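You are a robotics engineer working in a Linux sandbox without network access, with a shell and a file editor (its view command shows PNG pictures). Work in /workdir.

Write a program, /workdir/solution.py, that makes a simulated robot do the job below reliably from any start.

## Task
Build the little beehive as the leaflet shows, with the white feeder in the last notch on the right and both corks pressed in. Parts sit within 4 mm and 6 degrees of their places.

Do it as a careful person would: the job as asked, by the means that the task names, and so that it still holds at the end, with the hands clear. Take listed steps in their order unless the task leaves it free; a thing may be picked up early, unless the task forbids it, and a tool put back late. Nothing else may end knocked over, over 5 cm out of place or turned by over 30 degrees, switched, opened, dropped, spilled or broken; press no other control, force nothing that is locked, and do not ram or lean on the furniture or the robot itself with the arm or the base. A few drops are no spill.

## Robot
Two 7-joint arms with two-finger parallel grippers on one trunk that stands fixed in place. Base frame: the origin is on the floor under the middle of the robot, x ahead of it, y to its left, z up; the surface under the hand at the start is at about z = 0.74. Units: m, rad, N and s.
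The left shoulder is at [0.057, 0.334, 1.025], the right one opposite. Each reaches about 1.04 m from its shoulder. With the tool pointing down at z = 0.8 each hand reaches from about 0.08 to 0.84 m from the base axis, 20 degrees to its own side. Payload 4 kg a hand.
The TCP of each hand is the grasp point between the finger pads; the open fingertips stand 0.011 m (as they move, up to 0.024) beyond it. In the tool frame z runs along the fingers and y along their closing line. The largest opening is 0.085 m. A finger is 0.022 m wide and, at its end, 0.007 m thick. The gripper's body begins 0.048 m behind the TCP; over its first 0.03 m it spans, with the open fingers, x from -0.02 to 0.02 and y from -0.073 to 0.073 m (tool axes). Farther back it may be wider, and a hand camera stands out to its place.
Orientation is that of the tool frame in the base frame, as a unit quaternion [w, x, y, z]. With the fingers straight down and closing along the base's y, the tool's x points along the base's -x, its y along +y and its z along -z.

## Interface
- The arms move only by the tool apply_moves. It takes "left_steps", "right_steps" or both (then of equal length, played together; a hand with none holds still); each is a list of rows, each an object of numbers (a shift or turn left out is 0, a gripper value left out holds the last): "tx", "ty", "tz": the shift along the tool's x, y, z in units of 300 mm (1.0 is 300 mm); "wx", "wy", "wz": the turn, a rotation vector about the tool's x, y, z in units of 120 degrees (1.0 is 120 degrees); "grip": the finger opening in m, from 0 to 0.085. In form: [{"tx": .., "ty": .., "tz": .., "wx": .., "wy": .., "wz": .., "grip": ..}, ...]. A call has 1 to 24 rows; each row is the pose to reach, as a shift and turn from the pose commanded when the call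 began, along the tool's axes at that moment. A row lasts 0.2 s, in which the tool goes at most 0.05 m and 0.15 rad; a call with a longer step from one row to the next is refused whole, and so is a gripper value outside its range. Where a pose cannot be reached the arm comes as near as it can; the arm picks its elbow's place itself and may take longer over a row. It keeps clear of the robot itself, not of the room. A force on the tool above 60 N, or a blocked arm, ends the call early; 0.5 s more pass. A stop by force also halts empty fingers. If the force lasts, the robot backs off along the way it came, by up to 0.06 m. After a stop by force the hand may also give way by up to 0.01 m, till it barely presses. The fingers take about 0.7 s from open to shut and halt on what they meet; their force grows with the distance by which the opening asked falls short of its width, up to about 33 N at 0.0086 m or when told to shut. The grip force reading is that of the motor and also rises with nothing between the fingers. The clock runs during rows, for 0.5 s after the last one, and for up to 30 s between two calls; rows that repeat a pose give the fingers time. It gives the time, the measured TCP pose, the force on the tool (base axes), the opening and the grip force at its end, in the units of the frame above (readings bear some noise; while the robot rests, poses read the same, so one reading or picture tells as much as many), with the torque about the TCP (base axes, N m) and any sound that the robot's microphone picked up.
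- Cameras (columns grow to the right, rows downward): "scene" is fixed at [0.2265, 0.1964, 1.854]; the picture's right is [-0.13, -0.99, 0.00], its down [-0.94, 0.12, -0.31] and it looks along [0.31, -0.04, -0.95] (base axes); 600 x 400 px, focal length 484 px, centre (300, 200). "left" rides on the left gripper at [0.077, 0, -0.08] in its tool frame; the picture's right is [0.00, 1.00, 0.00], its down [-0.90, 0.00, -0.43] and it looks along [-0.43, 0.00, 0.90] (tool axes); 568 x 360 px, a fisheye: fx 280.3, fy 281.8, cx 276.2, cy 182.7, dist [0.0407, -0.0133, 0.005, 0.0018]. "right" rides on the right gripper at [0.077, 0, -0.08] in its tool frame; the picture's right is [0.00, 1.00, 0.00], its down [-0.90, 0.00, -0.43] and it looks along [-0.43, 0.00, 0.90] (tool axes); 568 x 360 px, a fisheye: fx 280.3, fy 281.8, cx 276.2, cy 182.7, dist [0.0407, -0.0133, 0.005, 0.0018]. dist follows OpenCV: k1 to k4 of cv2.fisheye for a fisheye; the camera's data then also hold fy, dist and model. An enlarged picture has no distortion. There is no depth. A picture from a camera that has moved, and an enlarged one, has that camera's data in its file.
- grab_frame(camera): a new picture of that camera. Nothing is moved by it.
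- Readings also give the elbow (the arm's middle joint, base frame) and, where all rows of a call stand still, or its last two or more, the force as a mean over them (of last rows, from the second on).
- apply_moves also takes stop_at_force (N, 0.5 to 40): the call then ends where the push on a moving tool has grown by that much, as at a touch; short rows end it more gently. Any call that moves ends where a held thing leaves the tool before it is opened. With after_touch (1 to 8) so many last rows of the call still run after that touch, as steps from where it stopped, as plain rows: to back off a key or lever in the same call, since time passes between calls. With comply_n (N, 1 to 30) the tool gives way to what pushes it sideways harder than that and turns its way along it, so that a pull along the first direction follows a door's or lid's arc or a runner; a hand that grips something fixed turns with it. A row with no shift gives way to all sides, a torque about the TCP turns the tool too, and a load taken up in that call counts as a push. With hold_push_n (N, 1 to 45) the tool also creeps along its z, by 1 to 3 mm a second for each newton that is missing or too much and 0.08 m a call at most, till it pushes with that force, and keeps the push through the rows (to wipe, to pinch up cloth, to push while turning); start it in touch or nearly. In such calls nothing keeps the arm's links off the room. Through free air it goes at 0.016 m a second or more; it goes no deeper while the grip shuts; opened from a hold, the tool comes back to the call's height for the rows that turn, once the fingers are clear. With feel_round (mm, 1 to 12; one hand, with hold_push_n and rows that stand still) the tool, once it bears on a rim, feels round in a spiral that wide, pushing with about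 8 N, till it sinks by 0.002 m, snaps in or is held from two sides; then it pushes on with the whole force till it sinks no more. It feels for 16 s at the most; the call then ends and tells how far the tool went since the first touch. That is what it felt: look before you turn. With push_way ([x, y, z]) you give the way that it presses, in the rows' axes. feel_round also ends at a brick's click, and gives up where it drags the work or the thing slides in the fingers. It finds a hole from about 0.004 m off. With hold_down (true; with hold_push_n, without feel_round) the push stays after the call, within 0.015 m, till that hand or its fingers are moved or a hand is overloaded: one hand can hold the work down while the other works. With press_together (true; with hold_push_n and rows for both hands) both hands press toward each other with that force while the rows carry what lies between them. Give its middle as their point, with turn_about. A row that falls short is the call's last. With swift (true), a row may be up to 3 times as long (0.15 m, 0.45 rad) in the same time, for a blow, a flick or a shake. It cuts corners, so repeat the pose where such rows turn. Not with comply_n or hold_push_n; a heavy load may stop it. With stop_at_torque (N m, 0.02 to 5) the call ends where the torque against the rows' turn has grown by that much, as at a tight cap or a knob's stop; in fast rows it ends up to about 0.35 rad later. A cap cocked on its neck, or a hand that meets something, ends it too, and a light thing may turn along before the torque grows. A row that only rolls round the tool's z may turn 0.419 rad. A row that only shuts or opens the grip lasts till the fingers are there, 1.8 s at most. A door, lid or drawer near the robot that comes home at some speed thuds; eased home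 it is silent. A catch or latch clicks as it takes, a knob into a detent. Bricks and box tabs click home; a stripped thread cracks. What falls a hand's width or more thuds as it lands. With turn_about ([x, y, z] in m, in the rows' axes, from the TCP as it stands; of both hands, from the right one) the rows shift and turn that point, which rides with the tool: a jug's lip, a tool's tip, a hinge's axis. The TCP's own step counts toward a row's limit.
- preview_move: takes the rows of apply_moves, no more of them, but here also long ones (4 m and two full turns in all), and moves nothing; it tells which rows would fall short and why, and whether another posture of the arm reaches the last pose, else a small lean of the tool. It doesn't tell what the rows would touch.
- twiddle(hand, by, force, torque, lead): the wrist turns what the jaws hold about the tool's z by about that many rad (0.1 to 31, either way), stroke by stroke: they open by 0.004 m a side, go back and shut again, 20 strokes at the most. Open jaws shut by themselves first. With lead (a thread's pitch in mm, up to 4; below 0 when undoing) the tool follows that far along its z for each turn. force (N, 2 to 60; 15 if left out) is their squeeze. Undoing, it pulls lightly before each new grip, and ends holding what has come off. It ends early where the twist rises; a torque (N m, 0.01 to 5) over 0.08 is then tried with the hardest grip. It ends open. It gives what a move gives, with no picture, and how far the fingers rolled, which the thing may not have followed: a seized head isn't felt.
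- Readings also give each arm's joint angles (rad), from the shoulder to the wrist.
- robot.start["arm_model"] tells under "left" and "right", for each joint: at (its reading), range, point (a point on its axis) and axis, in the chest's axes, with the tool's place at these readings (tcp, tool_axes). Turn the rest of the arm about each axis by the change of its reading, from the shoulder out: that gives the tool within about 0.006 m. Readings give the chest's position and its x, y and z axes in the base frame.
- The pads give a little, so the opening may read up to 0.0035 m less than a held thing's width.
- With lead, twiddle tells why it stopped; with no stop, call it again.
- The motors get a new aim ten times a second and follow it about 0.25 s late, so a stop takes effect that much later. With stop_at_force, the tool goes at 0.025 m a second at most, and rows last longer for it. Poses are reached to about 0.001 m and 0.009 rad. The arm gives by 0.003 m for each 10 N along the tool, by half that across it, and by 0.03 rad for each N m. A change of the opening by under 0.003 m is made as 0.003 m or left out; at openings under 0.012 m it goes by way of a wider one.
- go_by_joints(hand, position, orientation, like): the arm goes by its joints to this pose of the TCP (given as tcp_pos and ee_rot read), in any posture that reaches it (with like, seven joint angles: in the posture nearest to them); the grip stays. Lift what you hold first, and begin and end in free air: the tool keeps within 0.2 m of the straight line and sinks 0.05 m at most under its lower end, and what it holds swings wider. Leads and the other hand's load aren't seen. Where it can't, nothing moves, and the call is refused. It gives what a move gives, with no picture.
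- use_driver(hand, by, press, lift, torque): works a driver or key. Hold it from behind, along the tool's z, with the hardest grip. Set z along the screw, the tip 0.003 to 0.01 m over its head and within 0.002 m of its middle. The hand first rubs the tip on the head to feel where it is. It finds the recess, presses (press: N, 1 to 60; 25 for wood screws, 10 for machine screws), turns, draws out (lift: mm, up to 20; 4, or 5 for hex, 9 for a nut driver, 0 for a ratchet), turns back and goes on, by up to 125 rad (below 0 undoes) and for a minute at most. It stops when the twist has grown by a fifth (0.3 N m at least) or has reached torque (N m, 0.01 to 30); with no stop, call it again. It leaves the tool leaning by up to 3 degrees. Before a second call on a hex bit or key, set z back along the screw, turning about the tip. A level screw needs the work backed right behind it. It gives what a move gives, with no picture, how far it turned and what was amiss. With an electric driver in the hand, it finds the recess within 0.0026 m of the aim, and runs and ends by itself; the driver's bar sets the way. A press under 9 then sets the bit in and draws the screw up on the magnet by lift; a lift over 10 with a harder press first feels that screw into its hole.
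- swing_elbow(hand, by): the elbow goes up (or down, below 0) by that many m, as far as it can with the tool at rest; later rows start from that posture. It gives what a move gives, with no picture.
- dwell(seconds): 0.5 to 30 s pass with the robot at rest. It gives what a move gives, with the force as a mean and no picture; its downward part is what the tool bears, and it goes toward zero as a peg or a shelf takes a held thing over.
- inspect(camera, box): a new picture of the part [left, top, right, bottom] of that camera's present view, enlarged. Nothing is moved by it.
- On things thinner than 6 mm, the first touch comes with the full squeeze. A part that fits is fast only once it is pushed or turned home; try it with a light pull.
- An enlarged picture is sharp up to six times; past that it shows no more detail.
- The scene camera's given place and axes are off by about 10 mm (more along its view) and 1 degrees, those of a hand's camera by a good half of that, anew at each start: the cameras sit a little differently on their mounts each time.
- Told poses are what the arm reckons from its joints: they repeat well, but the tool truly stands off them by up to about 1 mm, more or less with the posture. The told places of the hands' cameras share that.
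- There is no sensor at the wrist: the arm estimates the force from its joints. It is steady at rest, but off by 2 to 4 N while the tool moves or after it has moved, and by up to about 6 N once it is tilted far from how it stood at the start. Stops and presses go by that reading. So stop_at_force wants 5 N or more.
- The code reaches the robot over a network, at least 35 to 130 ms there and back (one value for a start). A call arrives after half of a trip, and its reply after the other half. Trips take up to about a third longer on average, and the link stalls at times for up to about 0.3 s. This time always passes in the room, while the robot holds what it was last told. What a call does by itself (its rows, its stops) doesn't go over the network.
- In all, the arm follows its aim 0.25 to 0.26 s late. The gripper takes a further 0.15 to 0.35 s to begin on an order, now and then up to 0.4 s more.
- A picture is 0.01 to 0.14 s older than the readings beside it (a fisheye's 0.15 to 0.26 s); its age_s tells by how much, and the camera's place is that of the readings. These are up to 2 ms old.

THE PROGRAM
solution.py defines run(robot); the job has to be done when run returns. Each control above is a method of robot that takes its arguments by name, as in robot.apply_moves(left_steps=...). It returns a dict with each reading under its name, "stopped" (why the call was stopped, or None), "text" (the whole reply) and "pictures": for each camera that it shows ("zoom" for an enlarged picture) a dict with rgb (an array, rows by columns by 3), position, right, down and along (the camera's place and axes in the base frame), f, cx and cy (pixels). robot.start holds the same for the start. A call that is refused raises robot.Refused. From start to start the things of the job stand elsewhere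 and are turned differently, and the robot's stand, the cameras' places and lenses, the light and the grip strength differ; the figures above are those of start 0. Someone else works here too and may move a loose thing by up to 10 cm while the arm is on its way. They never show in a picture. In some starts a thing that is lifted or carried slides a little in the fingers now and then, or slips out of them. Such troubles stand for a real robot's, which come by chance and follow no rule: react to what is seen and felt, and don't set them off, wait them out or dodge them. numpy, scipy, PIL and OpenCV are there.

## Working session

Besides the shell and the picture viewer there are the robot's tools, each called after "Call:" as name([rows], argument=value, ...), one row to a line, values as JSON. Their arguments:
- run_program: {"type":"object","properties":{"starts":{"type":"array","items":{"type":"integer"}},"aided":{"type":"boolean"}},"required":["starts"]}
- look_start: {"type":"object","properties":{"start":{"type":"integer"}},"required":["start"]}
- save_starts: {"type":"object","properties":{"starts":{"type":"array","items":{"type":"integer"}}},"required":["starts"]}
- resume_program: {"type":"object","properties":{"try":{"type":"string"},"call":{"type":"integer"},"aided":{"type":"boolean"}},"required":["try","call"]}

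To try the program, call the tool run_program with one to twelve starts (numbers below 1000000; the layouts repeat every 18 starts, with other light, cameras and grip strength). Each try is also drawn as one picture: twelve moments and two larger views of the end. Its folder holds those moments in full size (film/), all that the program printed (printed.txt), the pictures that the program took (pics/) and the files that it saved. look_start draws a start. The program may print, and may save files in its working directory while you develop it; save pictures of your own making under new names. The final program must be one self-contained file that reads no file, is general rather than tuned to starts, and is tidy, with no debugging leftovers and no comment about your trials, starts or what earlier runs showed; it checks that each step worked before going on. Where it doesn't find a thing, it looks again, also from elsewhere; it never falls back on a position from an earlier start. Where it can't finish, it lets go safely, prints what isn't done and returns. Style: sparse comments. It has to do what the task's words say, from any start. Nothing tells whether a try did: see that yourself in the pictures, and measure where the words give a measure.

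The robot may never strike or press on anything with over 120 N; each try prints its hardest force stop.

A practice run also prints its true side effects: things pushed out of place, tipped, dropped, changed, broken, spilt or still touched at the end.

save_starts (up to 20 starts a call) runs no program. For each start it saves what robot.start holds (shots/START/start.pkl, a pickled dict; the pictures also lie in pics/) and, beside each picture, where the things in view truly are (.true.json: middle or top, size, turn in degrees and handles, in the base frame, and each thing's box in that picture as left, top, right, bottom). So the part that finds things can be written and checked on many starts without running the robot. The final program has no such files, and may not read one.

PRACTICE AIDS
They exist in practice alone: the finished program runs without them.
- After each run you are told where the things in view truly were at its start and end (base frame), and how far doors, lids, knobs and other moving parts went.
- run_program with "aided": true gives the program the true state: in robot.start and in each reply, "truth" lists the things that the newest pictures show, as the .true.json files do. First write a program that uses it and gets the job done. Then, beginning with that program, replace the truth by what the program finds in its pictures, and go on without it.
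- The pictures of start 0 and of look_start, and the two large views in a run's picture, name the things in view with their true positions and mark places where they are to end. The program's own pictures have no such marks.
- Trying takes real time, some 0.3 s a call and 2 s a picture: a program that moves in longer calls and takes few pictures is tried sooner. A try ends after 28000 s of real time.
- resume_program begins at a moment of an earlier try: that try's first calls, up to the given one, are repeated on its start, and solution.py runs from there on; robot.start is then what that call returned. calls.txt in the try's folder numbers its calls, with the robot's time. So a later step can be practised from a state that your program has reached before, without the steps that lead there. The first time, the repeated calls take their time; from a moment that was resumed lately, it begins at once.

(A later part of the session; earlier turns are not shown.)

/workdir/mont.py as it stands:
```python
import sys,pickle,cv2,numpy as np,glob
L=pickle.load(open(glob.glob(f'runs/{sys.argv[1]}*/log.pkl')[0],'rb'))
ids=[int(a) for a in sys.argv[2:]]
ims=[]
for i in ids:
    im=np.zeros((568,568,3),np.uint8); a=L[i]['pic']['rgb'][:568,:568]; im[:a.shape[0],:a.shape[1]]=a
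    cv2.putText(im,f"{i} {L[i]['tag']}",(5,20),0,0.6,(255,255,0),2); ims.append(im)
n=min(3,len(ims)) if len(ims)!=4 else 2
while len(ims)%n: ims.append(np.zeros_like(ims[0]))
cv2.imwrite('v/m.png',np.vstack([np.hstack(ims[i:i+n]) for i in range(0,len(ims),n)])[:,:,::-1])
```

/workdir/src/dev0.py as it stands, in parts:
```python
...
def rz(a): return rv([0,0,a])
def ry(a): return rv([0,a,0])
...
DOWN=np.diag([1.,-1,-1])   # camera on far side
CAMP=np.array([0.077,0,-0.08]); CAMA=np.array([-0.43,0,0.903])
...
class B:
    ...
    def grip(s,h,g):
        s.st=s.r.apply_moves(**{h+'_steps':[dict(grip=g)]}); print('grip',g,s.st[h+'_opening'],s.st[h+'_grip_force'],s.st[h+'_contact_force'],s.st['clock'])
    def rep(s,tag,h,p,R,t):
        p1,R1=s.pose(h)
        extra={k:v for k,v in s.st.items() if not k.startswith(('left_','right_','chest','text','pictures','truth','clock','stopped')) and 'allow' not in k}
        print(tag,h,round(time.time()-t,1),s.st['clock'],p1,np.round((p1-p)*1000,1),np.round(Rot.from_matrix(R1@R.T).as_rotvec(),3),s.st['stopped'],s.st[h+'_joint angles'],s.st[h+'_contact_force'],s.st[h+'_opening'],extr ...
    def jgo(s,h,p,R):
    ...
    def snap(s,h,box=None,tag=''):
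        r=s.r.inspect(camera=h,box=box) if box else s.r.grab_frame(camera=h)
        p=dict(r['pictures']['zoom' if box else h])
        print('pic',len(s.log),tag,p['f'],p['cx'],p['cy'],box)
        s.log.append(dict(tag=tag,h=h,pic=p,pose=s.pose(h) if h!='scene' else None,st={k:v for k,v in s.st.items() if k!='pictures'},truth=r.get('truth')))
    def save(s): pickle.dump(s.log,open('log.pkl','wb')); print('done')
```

View /workdir/v/m1.png

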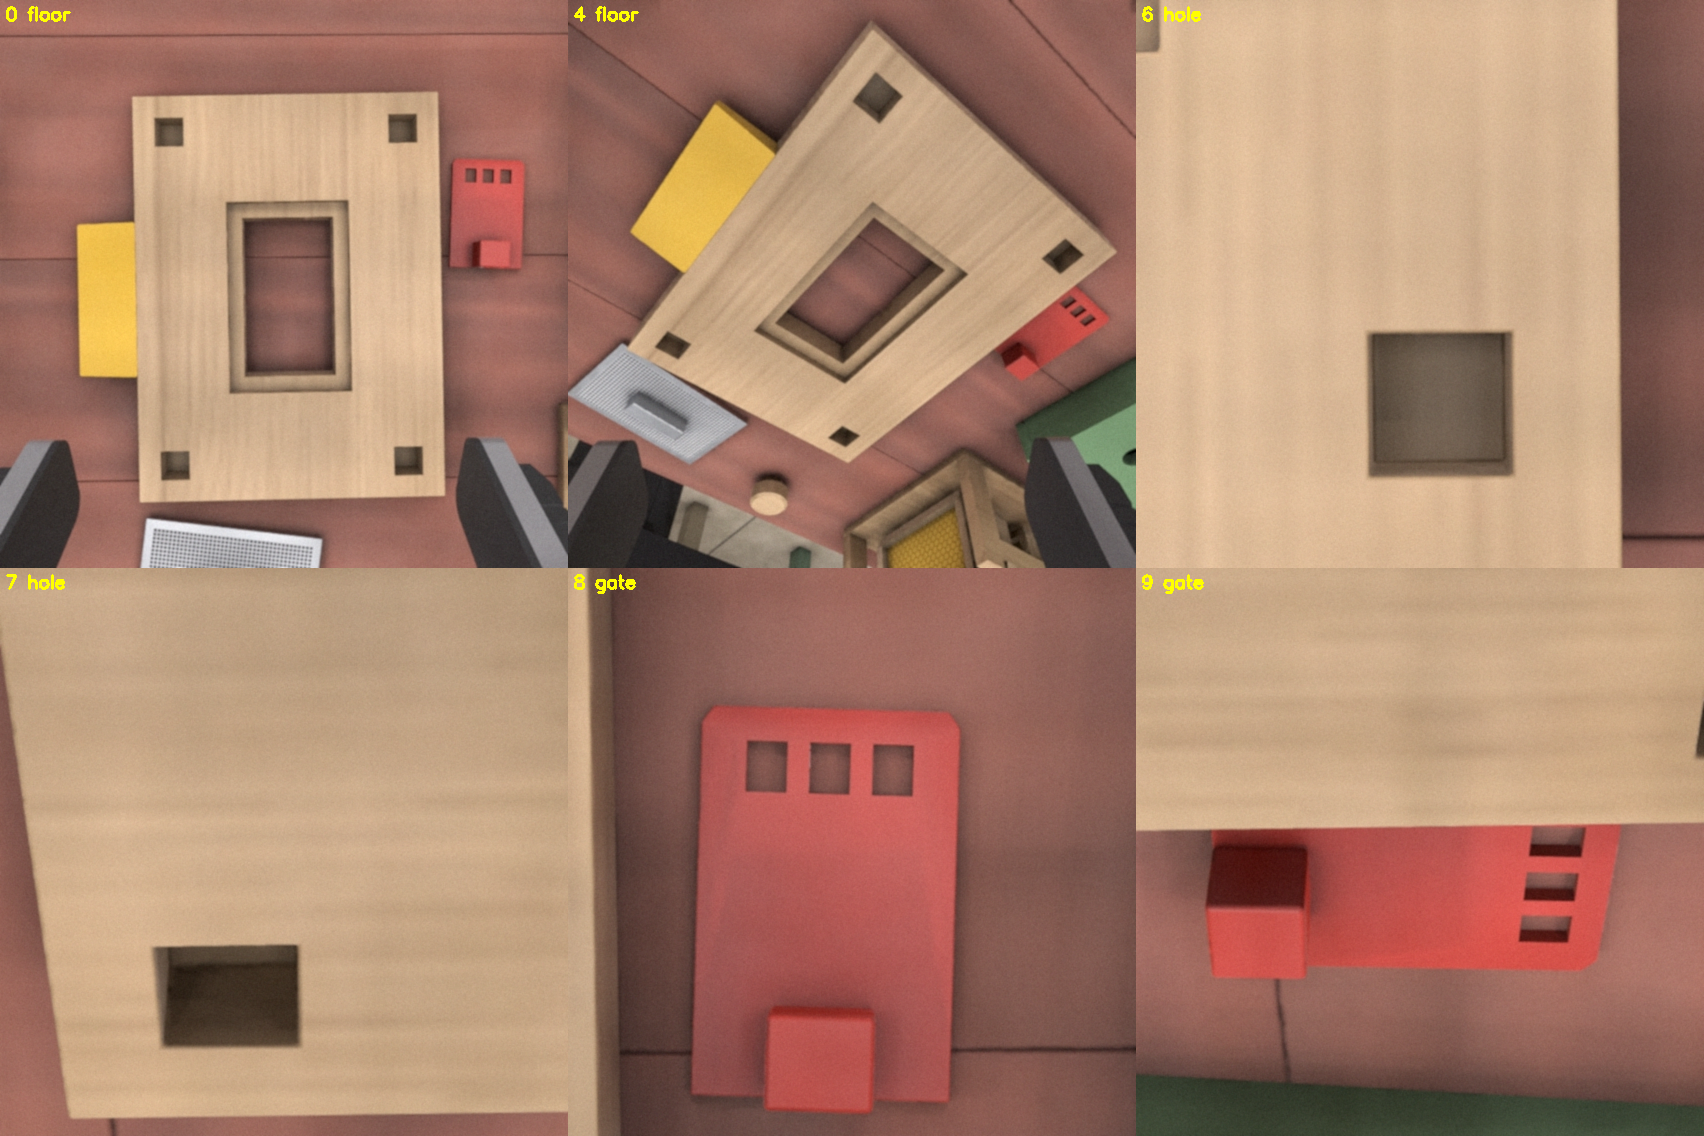

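View /workdir/v/m2.png

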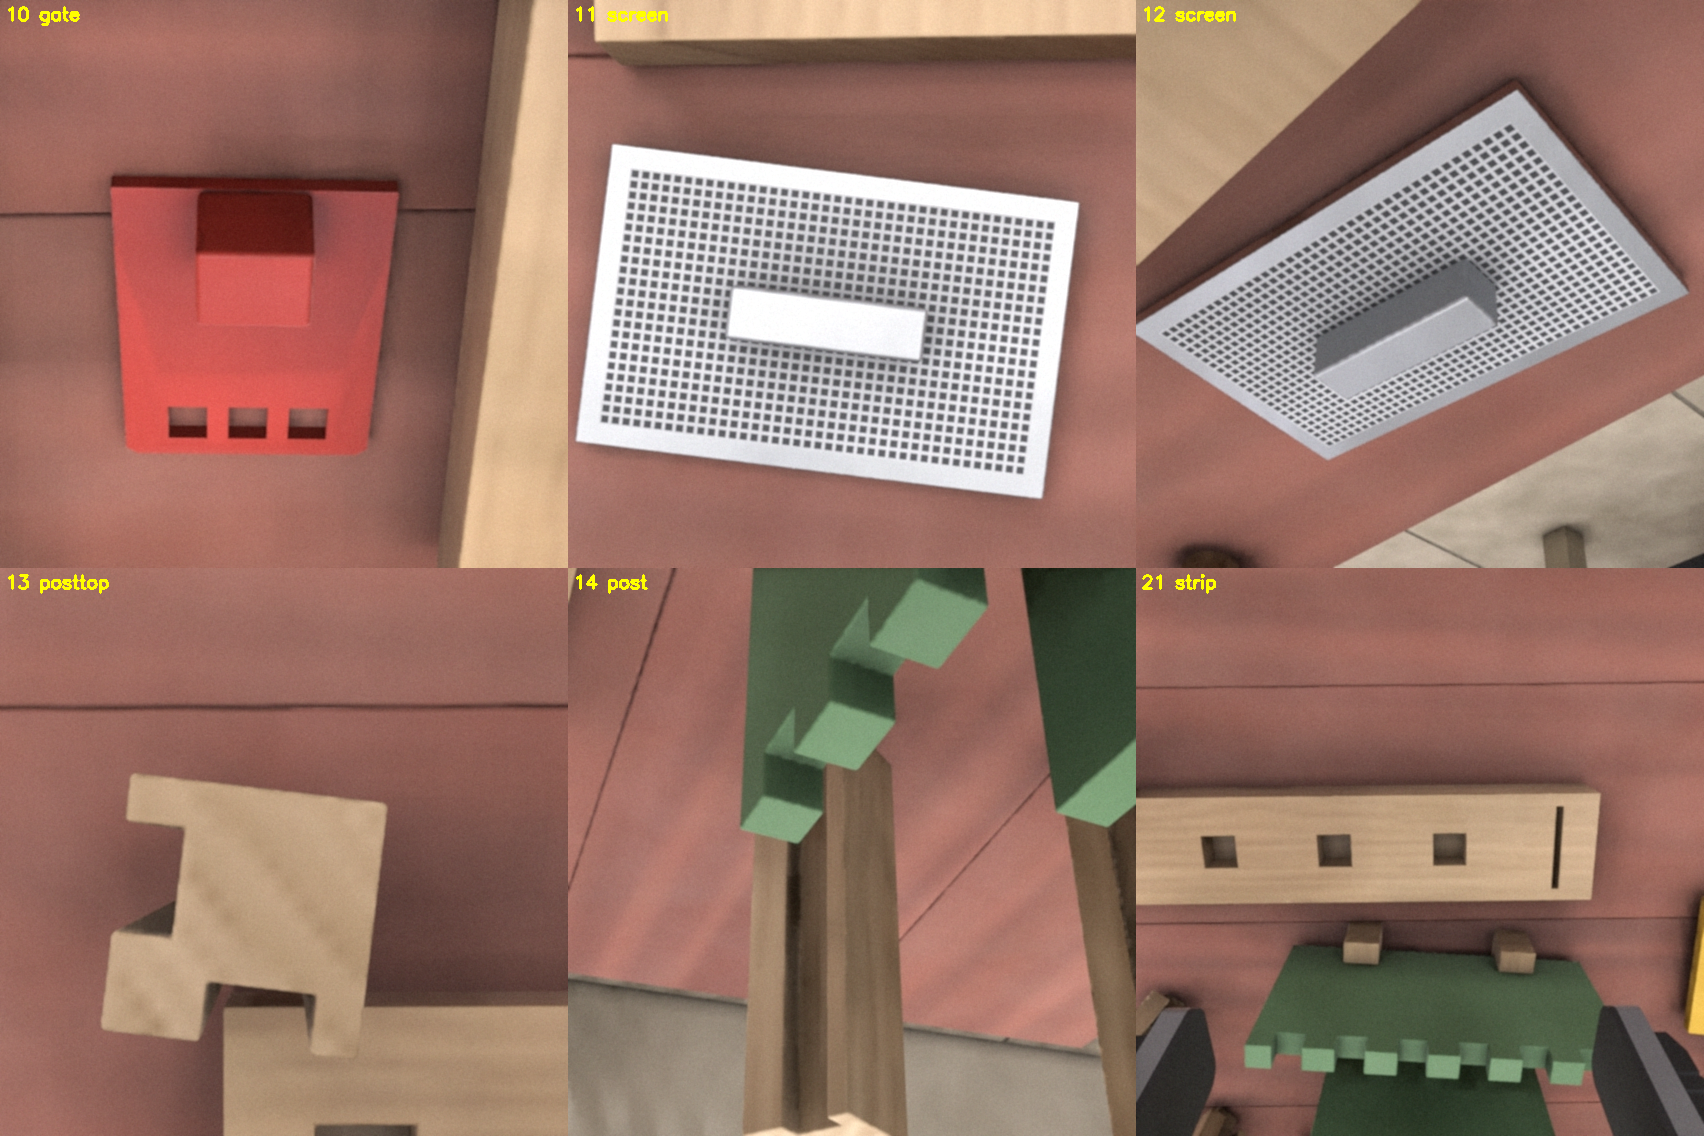

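View /workdir/v/m3.png

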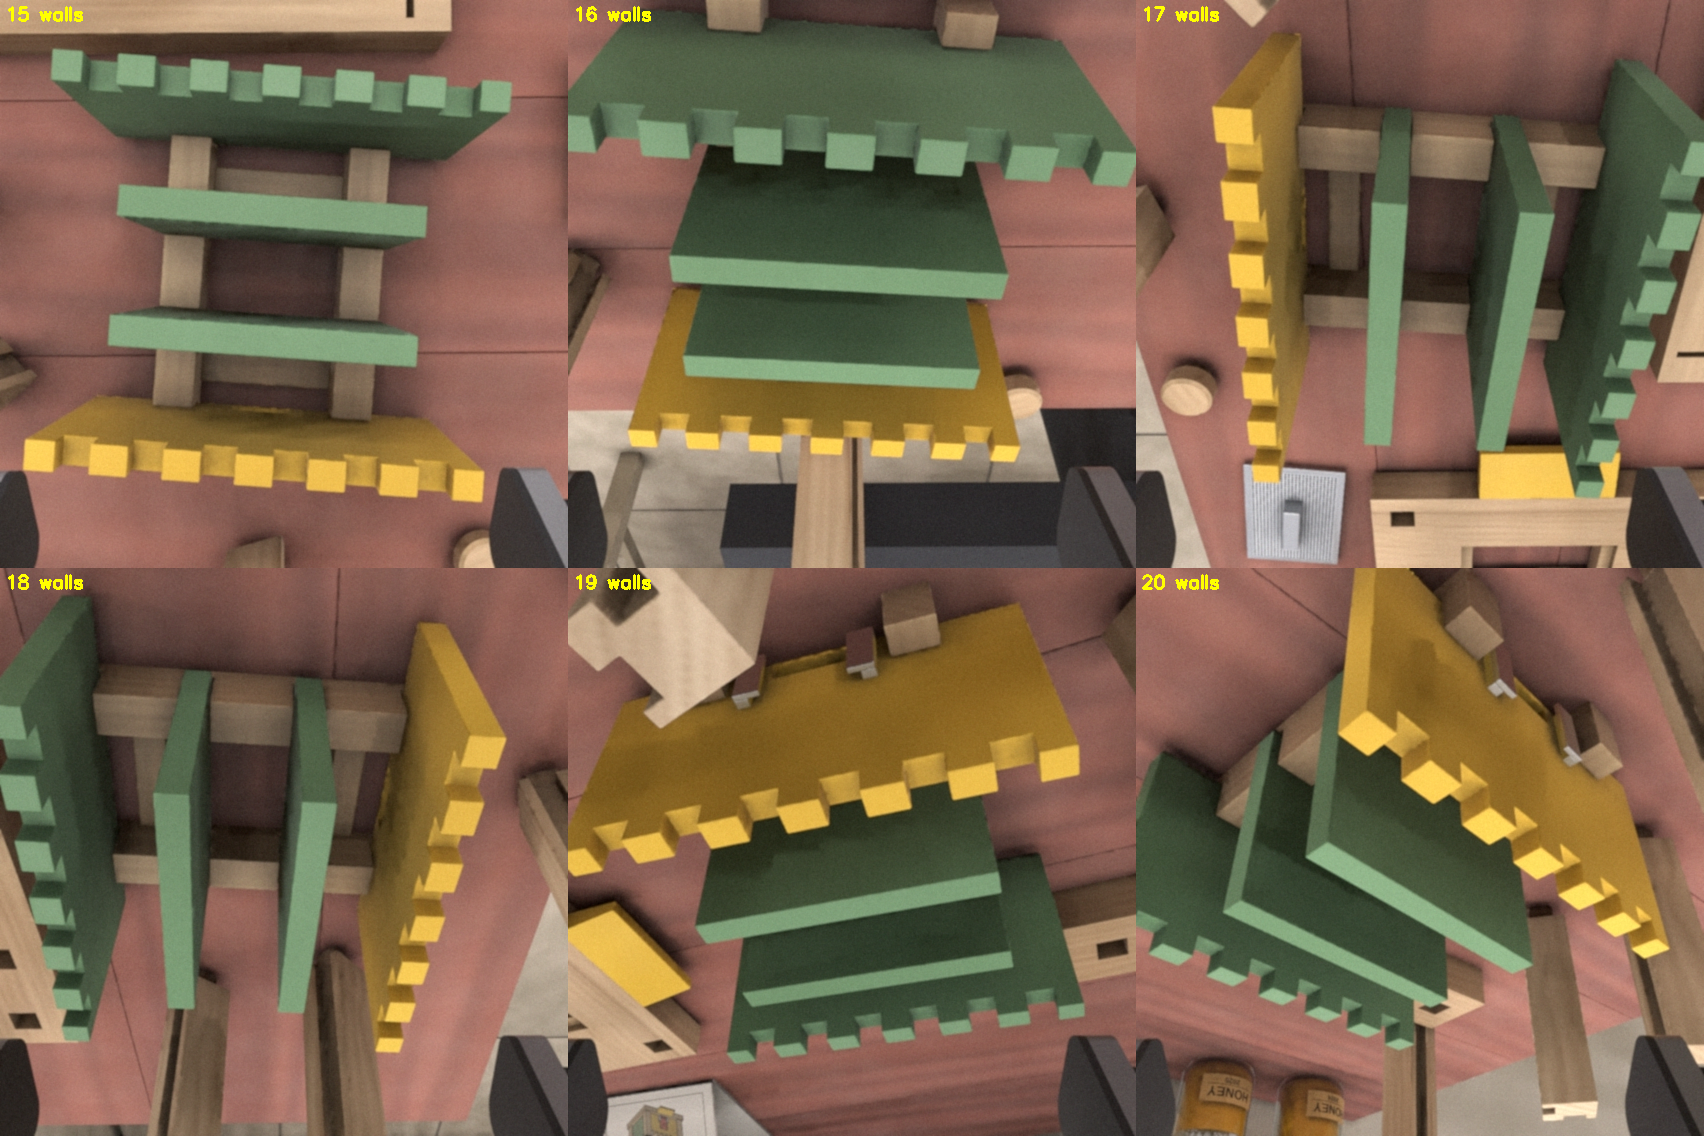

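View /workdir/v/m.png

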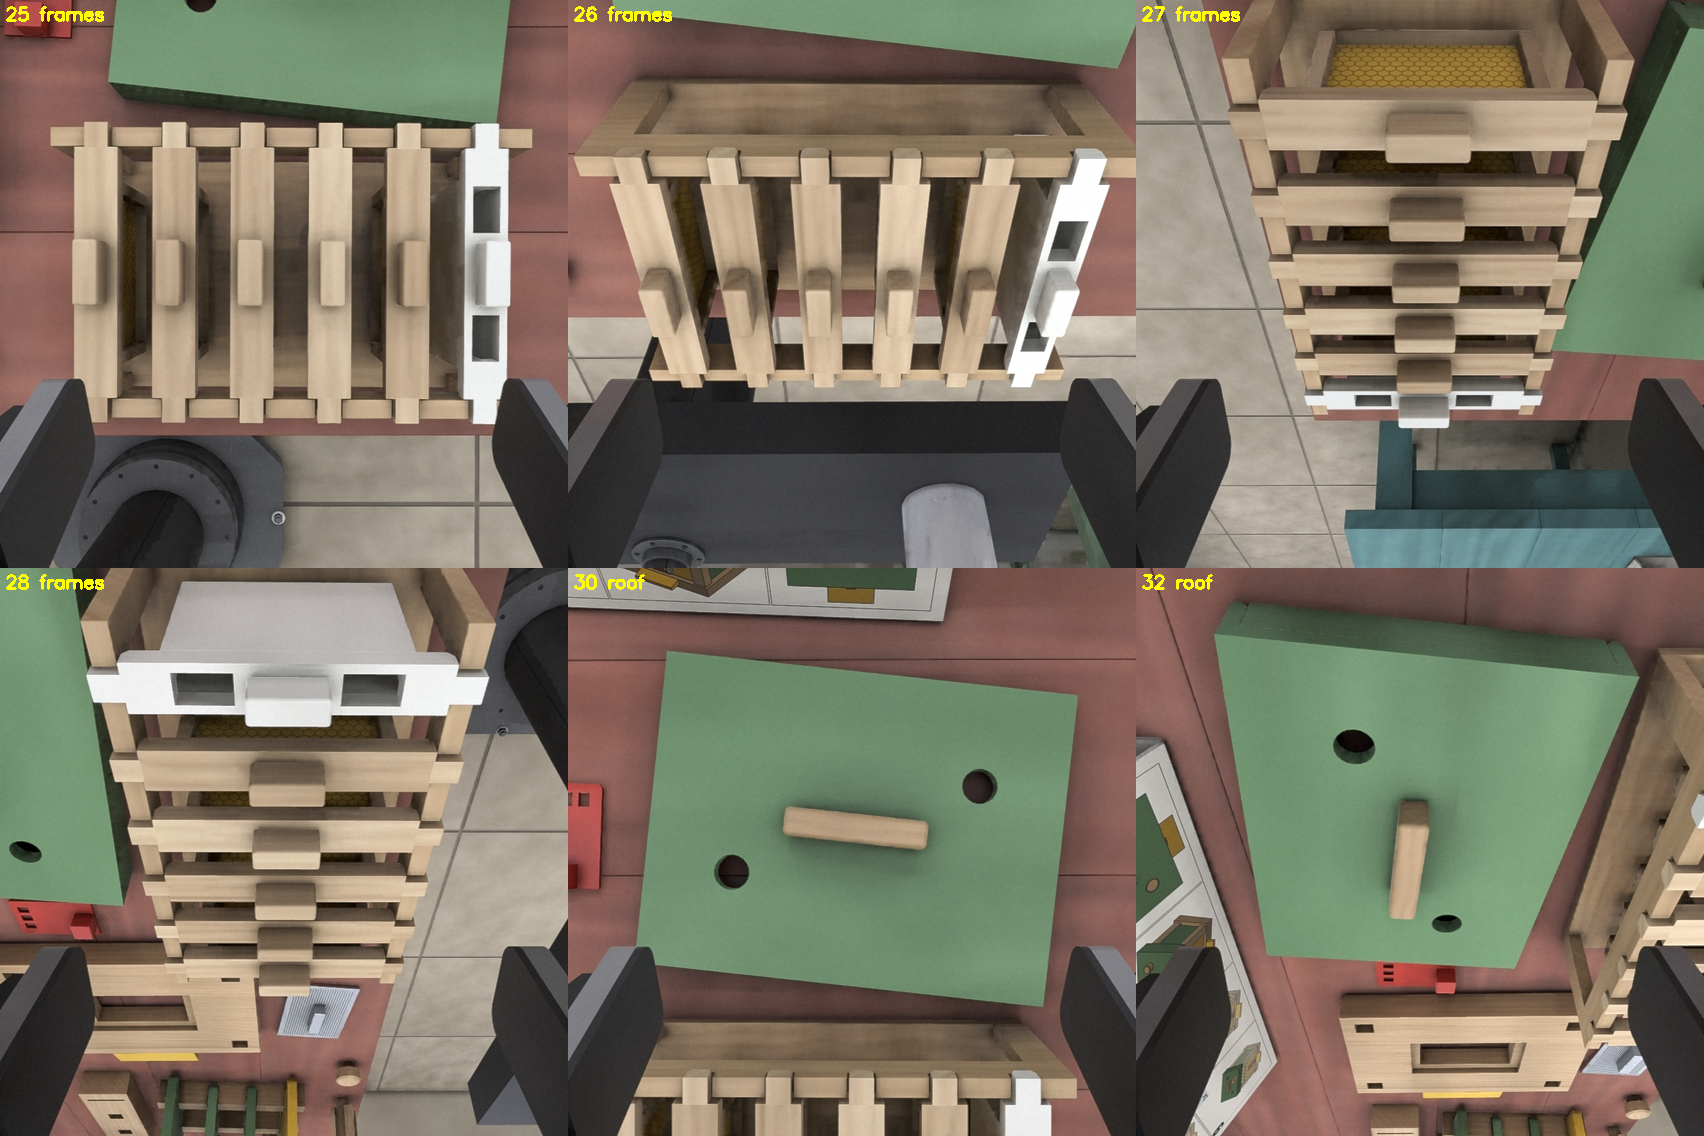

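```bash
cd /workdir
cat > src/a_base.py <<'E'
"""Builds the little beehive: finds the parts by fitting their shapes to pictures and sets them in one by one."""
import itertools
import time

import cv2
import numpy as np
from scipy import ndimage
from scipy.spatial import cKDTree
from scipy.spatial.transform import Rotation

MM = 0.001
PI = np.pi
TABLE = 0.74
HANDS = ("left", "right")
EX, EY, EZ = np.eye(3)


# ---------------------------------------------------------------- poses

def pose(p=(0, 0, 0), R=None):
    T = np.eye(4)
    T[:3, 3] = p
    if R is not None:
        T[:3, :3] = R
    return T


def rot(v):
    return cv2.Rodrigues(np.asarray(v, float))[0]


def rotvec(R):
    return Rotation.from_matrix(R[:3, :3]).as_rotvec()


def at(x=0.0, y=0.0, z=0.0, yaw=0.0):
    """A pose given in millimetres."""
    return pose(np.array([x, y, z]) * MM, rot(EZ * yaw))


def turn(v):
    return pose(R=rot(v))


def inv(T):
    return pose(-T[:3, :3].T @ T[:3, 3], T[:3, :3].T)


def apply(T, points):
    return points @ T[:3, :3].T + T[:3, 3]


def shifted(T, d):
    return pose(T[:3, 3] + d, T[:3, :3])


def nudged(T, step, pivot):
    R = rot(step[3:])
    return pose(R @ (T[:3, 3] - pivot) + pivot + step[:3], R @ T[:3, :3])


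def norm(v):
    return float(np.linalg.norm(v))


def unit(v):
    return v / (np.linalg.norm(v, axis=-1, keepdims=True) + 1e-12)


def gap(A, B):
    return norm(A[:3, 3] - B[:3, 3]), norm(rotvec(A[:3, :3].T @ B[:3, :3]))


def yaw_of(T):
    return np.arctan2(T[1, 0], T[0, 0])


def wrap(a):
    return (a + PI) % (2 * PI) - PI


E
cat > src/b_shapes.py <<'E'
# ---------------------------------------------------------------- shapes (millimetres)

TOP, WOOD, GREEN, YELLOW, RED, WHITE, OTHER = range(7)


def block(colour, x, y, z, holes=()):
    """Boxes that make up a block with square holes; a single number is a half width."""
    def span(*ranges):
        return np.array([(-r, r) if np.isscalar(r) else sorted(r) for r in ranges], float).T
    pieces = [span(x, y, z)]
    for hole in holes:
        h, kept = span(*hole), []
        for b in pieces:
            if np.any(h[0] >= b[1]) or np.any(h[1] <= b[0]):
                kept.append(b)
                continue
            for axis, side in itertools.product((2, 0, 1), (0, 1)):
                if b[0, axis] < h[side, axis] < b[1, axis]:
                    kept.append(b.copy())
                    kept[-1][1 - side, axis] = b[side, axis] = h[side, axis]
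        pieces = kept
    return [(b[0] * MM, b[1] * MM, colour) for b in pieces]


def around(c, r):
    return c - r, c + r


class Shape:
    """A union of boxes, with sample points on its edges and faces."""

    def __init__(self, boxes, rings=(), pitch=3.0, round_=False):
        self.lo, self.hi, self.colours = (np.array(a) for a in zip(*boxes))
        self.middle = (self.lo.min(0) + self.hi.max(0)) / 2
        self.half = (self.hi.max(0) - self.lo.min(0)) / 2
        self.radius = norm(self.half)
        if pitch:
            self.sample_edges(rings, pitch * MM, round_)
            self.sample_faces(2 * pitch * MM)

    def inside(self, p):
        p = p[..., None, :]
        return ((p > self.lo) & (p < self.hi)).all(-1).any(-1)

    def sample_edges(self, rings, pitch, round_):
        points, ways = [], []
        for a in () if round_ else range(3):
            b, c = (a + 1) % 3, (a + 2) % 3
            cuts = np.unique(np.r_[self.lo[:, a], self.hi[:, a]].round(6))
            lines = {(u, v) for lo, hi in zip(self.lo.round(6), self.hi.round(6))
                     for u in (lo[b], hi[b]) for v in (lo[c], hi[c])}
            for u, v in sorted(lines):
                probe = np.zeros((4, len(cuts) - 1, 3))
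                probe[..., a] = (cuts[1:] + cuts[:-1]) / 2
                probe[..., b] = u + 1e-5 * np.array([[1], [1], [-1], [-1]])
                probe[..., c] = v + 1e-5 * np.array([[1], [-1], [1], [-1]])
                change = np.diff(np.r_[0, self.inside(probe).sum(0) == 1, 0].astype(int))
                for start, end in zip(cuts[change > 0], cuts[change < 0]):
                    n = max(1, round((end - start) / pitch))
                    p = np.zeros((n, 3))
                    p[:, a], p[:, b], p[:, c] = start + (np.arange(n) + 0.5) * (end - start) / n, u, v
                    points.append(p)
                    ways.append(np.tile(np.eye(3)[a], (n, 1)))
        for x, y, z, r in rings:
            t = np.linspace(0, 2 * PI, 28, endpoint=False)
            points.append(np.c_[x + r * np.cos(t), y + r * np.sin(t), z + 0 * t] * MM)
            ways.append(np.c_[-np.sin(t), np.cos(t), 0 * t])
        self.edge, self.way = np.vstack(points), np.vstack(ways)

    def sample_faces(self, pitch):
        points, normals, colours = [], [], []
        for (lo, hi, colour), a, side in itertools.product(zip(self.lo, self.hi, self.colours), range(3), (-1, 1)):
            counts = np.maximum(1, np.round((hi - lo) / pitch)).astype(int)
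            ticks = [l + (np.arange(n) + 0.5001) * (h - l) / n for l, h, n in zip(lo, hi, counts)]
            ticks[a] = [hi[a] if side > 0 else lo[a]]
            normal = side * np.eye(3)[a]
            p = np.stack(np.meshgrid(*ticks), -1).reshape(-1, 3)
            p = p[~self.inside(p + 1e-5 * normal)]
            points.append(p)
            normals.append(np.tile(normal, (len(p), 1)))
            colours += [colour] * len(p)
        self.face, self.normal, self.tint = np.vstack(points), np.vstack(normals), np.array(colours)

    def hides(self, eye, points, grow=0.0):
        """Which sight lines from the eye to the points pass through the shape."""
        ray = points - eye
        step = 1 / np.where(np.abs(ray) < 1e-9, 1e-9, ray)
        last = 1 - 0.0008 / np.linalg.norm(ray, axis=1)

        def crossed(lo, hi, rows):
            a, b = (lo - grow - eye) * step[rows, None], (hi + grow - eye) * step[rows, None]
            enter, leave = np.minimum(a, b).max(2), np.maximum(a, b).min(2)
            return ((enter < leave - 1e-6) & (enter < last[rows, None]) & (leave > 0)).any(1)
        hit = crossed(self.middle - self.half, self.middle + self.half, slice(None))
        hit[hit] = crossed(self.lo, self.hi, hit.copy())
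        return hit

    def distance(self, points):
        d = np.maximum(self.lo - points[:, None], points[:, None] - self.hi)
        return (np.linalg.norm(np.maximum(d, 0), axis=2) + np.minimum(d.max(2), 0)).min(1)


E
cat > src/m0.py <<'E'
SIGNS = ((1, 1), (-1, 1), (-1, -1), (1, -1))
NOTCHES = (-70, -42, -14, 14, 42, 70)
TEETH = [(around(x, 6.7), 7, (90, 101)) for x in NOTCHES]
SHAPES = dict(
 floor=Shape(block(WOOD,118,89,(0,26),[(55.7,35.7,(22,27)),(46,26,(-1,27))]+[(around(97*a,8.4),around(68*b,8.4),(11,27)) for a,b in SIGNS])+block(YELLOW,46,(-125,-89),(10,18))),
 screen=Shape(block(WHITE,55,35,(0,3))+block(WHITE,21,5.5,(3,17))),
 post=Shape(block(WOOD,15,15,(0,120),[((-16,-8),(-3.5,9.5),200),((-3.5,9.5),(-16,-8),200)])+block(WOOD,8,8,(-14,0)),pitch=2),
 side=Shape(block(GREEN,59.5,6,(0,100))),
 back=Shape(block(GREEN,88.5,6,(0,100),TEETH)),
 front=Shape(block(YELLOW,88.5,6,(0,100),TEETH)+sum([block(OTHER,(23*s,27*s),(-12,-6),(0,36))+block(OTHER,(18*s,23*s),(-12,-10.3),(0,36)) for s in(1,-1)],[])),
 gate=Shape(block(RED,22.5,(-3.5,0),(0,68),[(around(x,3.6),9,(6,15)) for x in(-11,0,11)])+block(RED,9,(-17.5,-3.5),(51,67)),pitch=2),
 frame=Shape(block(WOOD,11,64,(-8,0))+block(WOOD,6.1,77,(-8,0))+block(WOOD,6,16,(0,17))+block(WOOD,8,60,(-80,-8),[(9,52,(-72,-8))])+block(YELLOW,2,52,(-72,-8))),
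 feeder=Shape(block(WHITE,11,64,(-8,0),[(6.5,(20*s,43*s),30) for s in(1,-1)])+sum([block(WHITE,6.1,(64*s,77*s),(-8,0)) for s in(1,-1)],[])+block(WHITE,6,16,(0,17))+block(WHITE,9,56,(-80,-8))),
 roof=Shape(block(GREEN,122,93,(0,28))+block(WOOD,40,8,(28,48)),rings=[(70,33,28,10.3),(-70,-33,28,10.3)]),
)
E
cat > src/c_fit.py <<'E'
# ---------------------------------------------------------------- pictures

class View:
    """A pinhole picture. mounts holds, for each camera, its true pose in its told one."""

    def __init__(self, picture, camera, mounts, blinds=()):
        self.rgb = picture["rgb"]
        self.f, self.centre = picture["f"], np.array([picture["cx"], picture["cy"]]) - 0.5
        u, _, vt = np.linalg.svd(np.array([picture["right"], picture["down"], picture["along"]]).T)
        self.told = pose(picture["position"], u @ vt)
        self.camera, self.mounts, self.blinds = camera, mounts, list(blinds)
        self.size = np.array(self.rgb.shape[1::-1])
        self.smooth = cv2.GaussianBlur(self.rgb.astype(np.float32), (0, 0), 0.7)

    @property
    def T(self):
        return self.told @ self.mounts[self.camera]

    def project(self, points):
        c = apply(inv(self.T), points)
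        return c[..., :2] / np.maximum(c[..., 2:], 1e-3) * self.f + self.centre

    def within(self, uv, border=3):
        return ((uv > border) & (uv < self.size - 1 - border)).all(-1)

    def sees(self, points, bodies):
        eye = self.T[:3, 3]
        seen = self.within(self.project(points))
        for grow, group in ((-2e-5, bodies), (0.002, self.blinds)):
            for shape, T in group:
                back = inv(T)
                seen[seen] = ~shape.hides(apply(back, eye), apply(back, points[seen]), grow)
        return seen

    def find_edges(self, points, ways, reach):
        """For each edge point: the picture's normal, and the offset and strength of the likeliest edge along it."""
        uv = self.project(points)
        tangent = self.project(points + MM * ways) - uv
        length = np.linalg.norm(tangent, axis=1, keepdims=True)
        normal = unit(tangent)[:, ::-1] * [-1, 1]
        tangent = unit(tangent) * np.clip(length, 0.7, 3)
        steps = np.arange(-np.ceil(reach) - 2, np.ceil(reach) + 2.5)
        grid = uv[:, None] + steps[:, None] * normal[:, None]
        profile = sum(cv2.remap(self.smooth, (grid + k * tangent[:, None]).astype(np.float32), None, cv2.INTER_CUBIC,
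                                borderMode=cv2.BORDER_REPLICATE) for k in (-0.8, 0, 0.8)) / 3
        slope = np.linalg.norm(profile[:, 2:] - profile[:, :-2], axis=2) / 2
        before, here, after = slope[:, :-2], slope[:, 1:-1], slope[:, 2:]
        merit = ((here >= before) & (here > after) & (here > 3)) * np.sqrt(np.minimum(here, 30))
        merit = merit * np.exp(-(steps[2:-2] / reach) ** 2)
        pick = np.arange(len(uv)), merit.argmax(1)
        bend = np.minimum(before[pick] - 2 * here[pick] + after[pick], -1e-6)
        offset = steps[2:-2][pick[1]] + np.clip((before[pick] - after[pick]) / (2 * bend), -0.5, 0.5)
        return uv, normal, offset, here[pick] * (merit[pick] > 0)

    def crowded(self, points, ways):
        """Edge points that lie so near another edge in the picture that the two blur into one."""
        uv = self.project(points)
        tangent = self.project(points + MM * ways) - uv
        length = np.linalg.norm(tangent, axis=1)
        tangent = unit(tangent)
        i, j = cKDTree(uv).query_pairs(max(4.0, 2.5 * np.median(length)), output_type="ndarray").T
        d = uv[j] - uv[i]
        close = np.abs(d[:, 0] * tangent[i, 1] - d[:, 1] * tangent[i, 0]) < 3
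        close &= np.abs((tangent[i] * tangent[j]).sum(1)) > 0.9
        close &= np.linalg.norm(np.cross(points[j] - points[i], ways[i]), axis=1) > 1.4 * MM
        depth = np.linalg.norm(points - self.T[:3, 3], axis=1)
        i, j = i[close], j[close]
        lower = np.where(np.abs(points[i, 2] - points[j, 2]) > MM, points[i, 2] < points[j, 2], depth[i] > depth[j])
        out = length * depth / self.f < 0.2 * MM
        out[np.where(lower, i, j)] = True
        return out


E
cat > meas.py <<'E'
import pickle,glob,sys
exec(''.join(open(f'src/{n}.py').read() for n in['a_base','b_shapes','m0','c_fit']))
np.set_printoptions(precision=2,suppress=True,linewidth=160)
def fingers(o): return Shape(block(OTHER,12,(o/2,o/2+30),(-60,13))+block(OTHER,12,(-o/2,-o/2-30),(-60,13)),pitch=0)
def load(run,mounts):
    L=pickle.load(open(glob.glob(f'runs/{run}*/log.pkl')[0],'rb'))
    return L,[View(l['pic'],l['h'],mounts,[(fingers(l['st'][l['h']+'_opening']*1000),pose(*l['pose']))] if l['h']!='scene' else []) for l in L]
def bundle(things,obs,V,mounts,reaches,cal=True,dims=False,pv=(0.0005,0.001),verbose=True):
    """things: name->[shape name,T]; obs: (thing,view idx)"""
    names=list(things); cams=list(mounts); vs=sorted({v for _,v in obs})
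    for v in vs:
        if not hasattr(V[v],'told0'): V[v].told0=V[v].told.copy()
    for it,reach in enumerate(reaches):
        cols={}; 
        def col(k,n=1):
            if k not in cols: cols[k]=sum(c[1] for c in cols.values()),n
            return cols[k][0]
        rows=[]
        for t,vi in obs:
            v=V[vi]; sh=SHAPES[things[t][0]]; T=things[t][1]
            P=apply(T,sh.edge); W=sh.way@T[:3,:3].T
            m=v.sees(P,[(SHAPES[s],TT) for s,TT in things.values()])
            if m.sum()<5: continue
            m[m]=~v.crowded(P[m],W[m]); P=P[m];W=W[m]
            C=v.T; c=apply(inv(C),P); rpx=max(2,reach*MM*v.f/np.median(c[:,2]))
            uv,n,off,st=v.find_edges(P,W,rpx)
            g=np.c_[n,-(n*c[:,:2]).sum(1)/c[:,2]]*(v.f/c[:,2:]); gw=g@C[:3,:3].T
            w=np.minimum(st/15,1)/(1+(off/(rpx*0.3))**2)/max(0.5,rpx*.3)**2/8
            blocks=[(col(('t',t),6),np.c_[gw,np.cross(P-T[:3,3],gw)]),(col(('v',vi),6),-np.c_[g,np.cross(c,g)])]
            if cal: blocks.append((col(('c',v.camera),6),-np.c_[g,np.cross(c,g)]))
            if dims and it>=len(reaches)-2:
                gl=gw@T[:3,:3]; E=sh.edge[m]; Wl=sh.way[m]
                for a in range(3):
                    for val in np.unique(np.r_[sh.lo[:,a],sh.hi[:,a]].round(6)):
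                        k=(np.abs(E[:,a]-val)<1e-6)&(np.abs(Wl[:,a])<1e-6)
                        if k.any(): blocks.append((col(('d',things[t][0],a,round(val*1000,2))),(gl[:,a]*k)[:,None]))
            rows.append((blocks,off,w,st))
        N=sum(c[1] for c in cols.values()); H=np.zeros((N,N)); b=np.zeros(N)
        for blocks,off,w,st in rows:
            idx=np.concatenate([np.arange(c,c+J.shape[1]) for c,J in blocks]); J=np.hstack([J for c,J in blocks])
            H[np.ix_(idx,idx)]+=J.T@(J*w[:,None]); b[idx]+=J.T@(w*off)
        for k,(c,n) in cols.items():
            e=np.zeros(n)
            if k[0]=='t':
                T=things[k[1]][1]; s=np.array([.02,.02,.02,.1,.1,.1])
                if k[1] in FLAT: s[2:5]=1e-5; e[2]=FLAT[k[1]]-T[2,3]
            if k[0]=='v': s=np.repeat(pv,3); D=inv(V[k[1]].told)@V[k[1]].told0; e=np.r_[D[:3,3],rotvec(D)]
            if k[0]=='c': s=np.repeat([.02,.03],3)
            if k[0]=='d': s=np.array([.002])
            H[c:c+n,c:c+n]+=np.diag(1/s**2); b[c:c+n]+=e/s**2
        x=np.linalg.solve(H,b); D={}
        for k,(c,n) in cols.items():
            d=x[c:c+n]
            if k[0]=='t': things[k[1]][1]=nudged(things[k[1]][1],d,things[k[1]][1][:3,3])
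            if k[0]=='v': V[k[1]].told=V[k[1]].told@pose(d[:3],rot(d[3:]))
            if k[0]=='c': mounts[k[1]]=mounts[k[1]]@pose(d[:3],rot(d[3:]))
            if k[0]=='d' and H[c,c]>1/0.0004**2: D.setdefault((k[1],'xyz'[k[2]]),[]).append((k[3],k[3]+d[0]*1000))
    if verbose:
        o=np.concatenate([r[1][r[3]>8] for r in rows]); print('med resid px',np.median(np.abs(o)))
        for k in sorted(D): print(*k,' '.join(f'{a:g}>{b:.2f}' for a,b in sorted(D[k])))
def draw(v,things):
    im=v.rgb.copy()
    for s,T in things.values():
        P=apply(T,SHAPES[s].edge); m=v.sees(P,[(SHAPES[s],TT) for s,TT in things.values()])
        for u in v.project(P[m]): cv2.circle(im,tuple((u*16).round().astype(int)),10,(0,0,255),-1,cv2.LINE_AA,4)
    return im
def sheet(ims,fn='v/m.png',n=3):
    ims=[cv2.copyMakeBorder(i[:568,:568],0,max(0,568-i.shape[0]),0,max(0,568-i.shape[1]),0) for i in ims]
    n=min(n,len(ims))
    while len(ims)%n: ims.append(np.zeros_like(ims[0]))
    cv2.imwrite(fn,np.vstack([np.hstack(ims[i:i+n]) for i in range(0,len(ims),n)])[:,:,::-1])
def onplane(v,uv,z):
    d=v.T[:3,:3]@np.r_[(np.array(uv)-v.centre)/v.f,1]; return v.T[:3,3]+d*(z-v.T[2,3])/d[2]
def tri(*a):
    A=np.zeros((3,3));b=np.zeros(3)
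    for v,uv in a:
        d=unit(v.T[:3,:3]@np.r_[(np.array(uv)-v.centre)/v.f,1]); M=np.eye(3)-np.outer(d,d);A+=M;b+=M@v.T[:3,3]
    return np.linalg.solve(A,b)
def show(T): return f"{T[:3,3]*1000} {np.degrees(Rotation.from_matrix(T[:3,:3]).as_euler('ZYX'))}"
FLAT={'floor':.74,'screen':.74,'roof':.74}
E
cat > t1.py <<'E'
exec(open('meas.py').read())
mounts={h:np.eye(4) for h in HANDS}
L,V=load('006',mounts)
d=np.radians
th=dict(floor=['floor',at(605,63,740,d(-179))])
obs=[('floor',i) for i in[0,1,2,3,4,5,22,23,24]]
bundle(th,obs,V,mounts,[14,10,8,6,4,3,2,1.5,1,1],pv=(.003,.003))
bundle(th,obs+[('floor',6),('floor',7)],V,mounts,[3,2,2,2,2,2],dims=True)
for h in mounts: print(h,show(mounts[h]))
print(show(th['floor'][1]))
for _,i in obs: print(i,show(inv(V[i].told0)@V[i].told))
print('mount',show(inv(pose(*L[0]['pose']))@V[0].told0),show(inv(pose(*L[23]['pose']))@V[23].told0))
sheet([draw(V[i],th) for i in(1,4,23)])
pickle.dump(mounts,open('mounts0.pkl','wb'))
print('roof',tri((V[30],(1077-568,695-568)),(V[32],(1214-1136,634-568)))*1000,tri((V[30],(1043-568,1005-568)),(V[32],(1638-1136,677-568)))*1000,tri((V[30],(667-568,651-568)),(V[32],(1267-1136,954-568)))*1000,tri((V[30],(979-568,786-568)),(V[32],(1354-1136,747-568)))*1000,tri((V[30],(732-568,872-568)),(V[32],(1446-1136,923-568)))*1000)
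E
time python3 t1.py
```

```text
med resid px 0.17682480812072754
med resid px 0.8472622558474541
floor x -118>-118.14 -105.4>-105.52 -88.6>-88.87 -55.7>-55.96 -46>-46.28 46>46.30 55.7>55.90 88.6>88.87 105.4>105.49 118>118.21
floor y -125>-125.26 -89>-89.05 -76.4>-76.35 -59.6>-59.72 -35.7>-35.83 -26>-26.57 26>26.43 35.7>35.84 59.6>59.78 76.4>76.44 89>89.28
floor z 22>21.96 26>26.95
left [ 2.19 -9.08 -3.65] [0.07 0.33 0.01]
right [-2.81  3.28 -1.9 ] [-0.32  0.27 -0.29]
[606.71  63.2  740.  ] [-179.14    0.      0.  ]
0 [-0.5  -0.77  0.14] [ 0.01 -0.04  0.06]
1 [0.47 1.27 0.24] [ 0.    0.04 -0.09]
2 [ 1.41  0.42 -0.08] [ 0.02  0.11 -0.03]
3 [-2.02  0.13  0.19] [-0.01 -0.16 -0.  ]
4 [-0.09 -1.1  -1.  ] [-0.05  0.    0.08]
5 [0.53 0.14 0.45] [ 0.03  0.04 -0.01]
22 [-0.52  0.12 -0.42] [ 0.   -0.04 -0.02]
23 [ 0.5  -0.16 -0.4 ] [-0.    0.04  0.01]
24 [0.02 0.04 0.82] [0.   0.   0.01]
mount [ 77.11   0.47 -80.19] [ 89.99   0.11 -25.63] [ 76.54   0.2  -79.51] [ 90.09   0.02 -25.55]
roof [ 739.74 -380.43  774.39] [ 555.87 -361.16  774.31] [ 765.09 -138.54  773.4 ] [ 685.75 -322.83  774.07] [ 634.69 -177.16  773.84]
real	0m2.565s
user	0m2.162s
sys	0m0.420s
```

View /workdir/v/m.png

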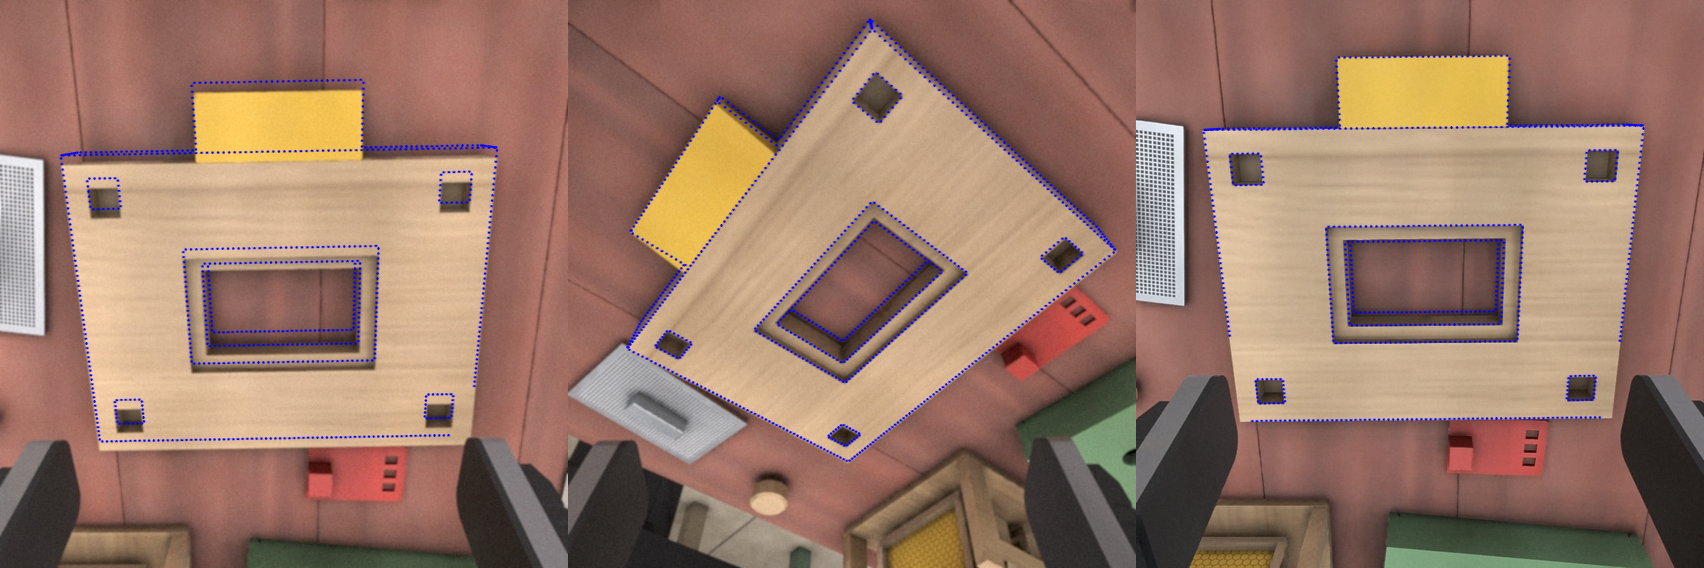

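```bash
cd /workdir; cat > src/x2.py <<'E'
import builtins
LOG=open('log.txt','w')
def print(*a): builtins.print(*a,file=LOG,flush=True)
def run(robot):
    t0=time.time()
    b=B(robot); pi=np.pi
    fl=[t for t in robot.start['truth'] if t['name']=='hive floor'][0]
    a=np.radians(fl['yaw']); F=np.array(fl['centre'])+0.018*np.array([-np.sin(a),np.cos(a),0])
    b.jgo('right',[0.3,-0.5,1.08],DOWN)
    for h,s,cams in[('left',1,[(0.3,0.52),(0.52,0.6),(0.74,0.5),(0.52,0.38),(0.76,0.25),(0.32,0.25),(0.55,0.12)]),('right',-1,[(0.36,-0.4),(0.62,-0.35),(0.36,-0.12),(0.68,-0.08)])]:
        for c in cams:
            yaw=np.arctan2(c[1]-s*0.334,c[0]-0.057)
            R=rz(yaw)@DOWN@ry(0.35)
            p=np.array([*c,1.2])-R@CAMP
            if b.jgo(h,p,R):
                time.sleep(0.3)
                b.snap(h,[116,60,436,250],'survey')
        az=np.arctan2(F[1]-s*0.334,F[0]-0.057); d=np.hypot(F[1]-s*0.334,F[0]-0.057)
        p=np.array([0.057+min(d,0.64)*np.cos(az),s*0.334+min(d,0.64)*np.sin(az),1.0])
        b.jgo(h,p,rz(az-0.75*pi)@DOWN)
        for k in range(4):
            if k: b.st=robot.apply_moves(**{h+'_steps':[dict(wz=-0.75*min(i,4)/4) for i in range(1,6)]}); b.rep('roll',h,p,DOWN,0)
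            time.sleep(0.3)
            b.snap(h,[136,120,416,290],'cal')
        b.jgo(h,[0.3,s*0.5,1.08],DOWN)
    b.snap('scene',None,'scene')
    b.save(); builtins.print(round(time.time()-t0))
E
cat src/dev0.py src/x2.py > solution.py
```

```text
(no output)
```

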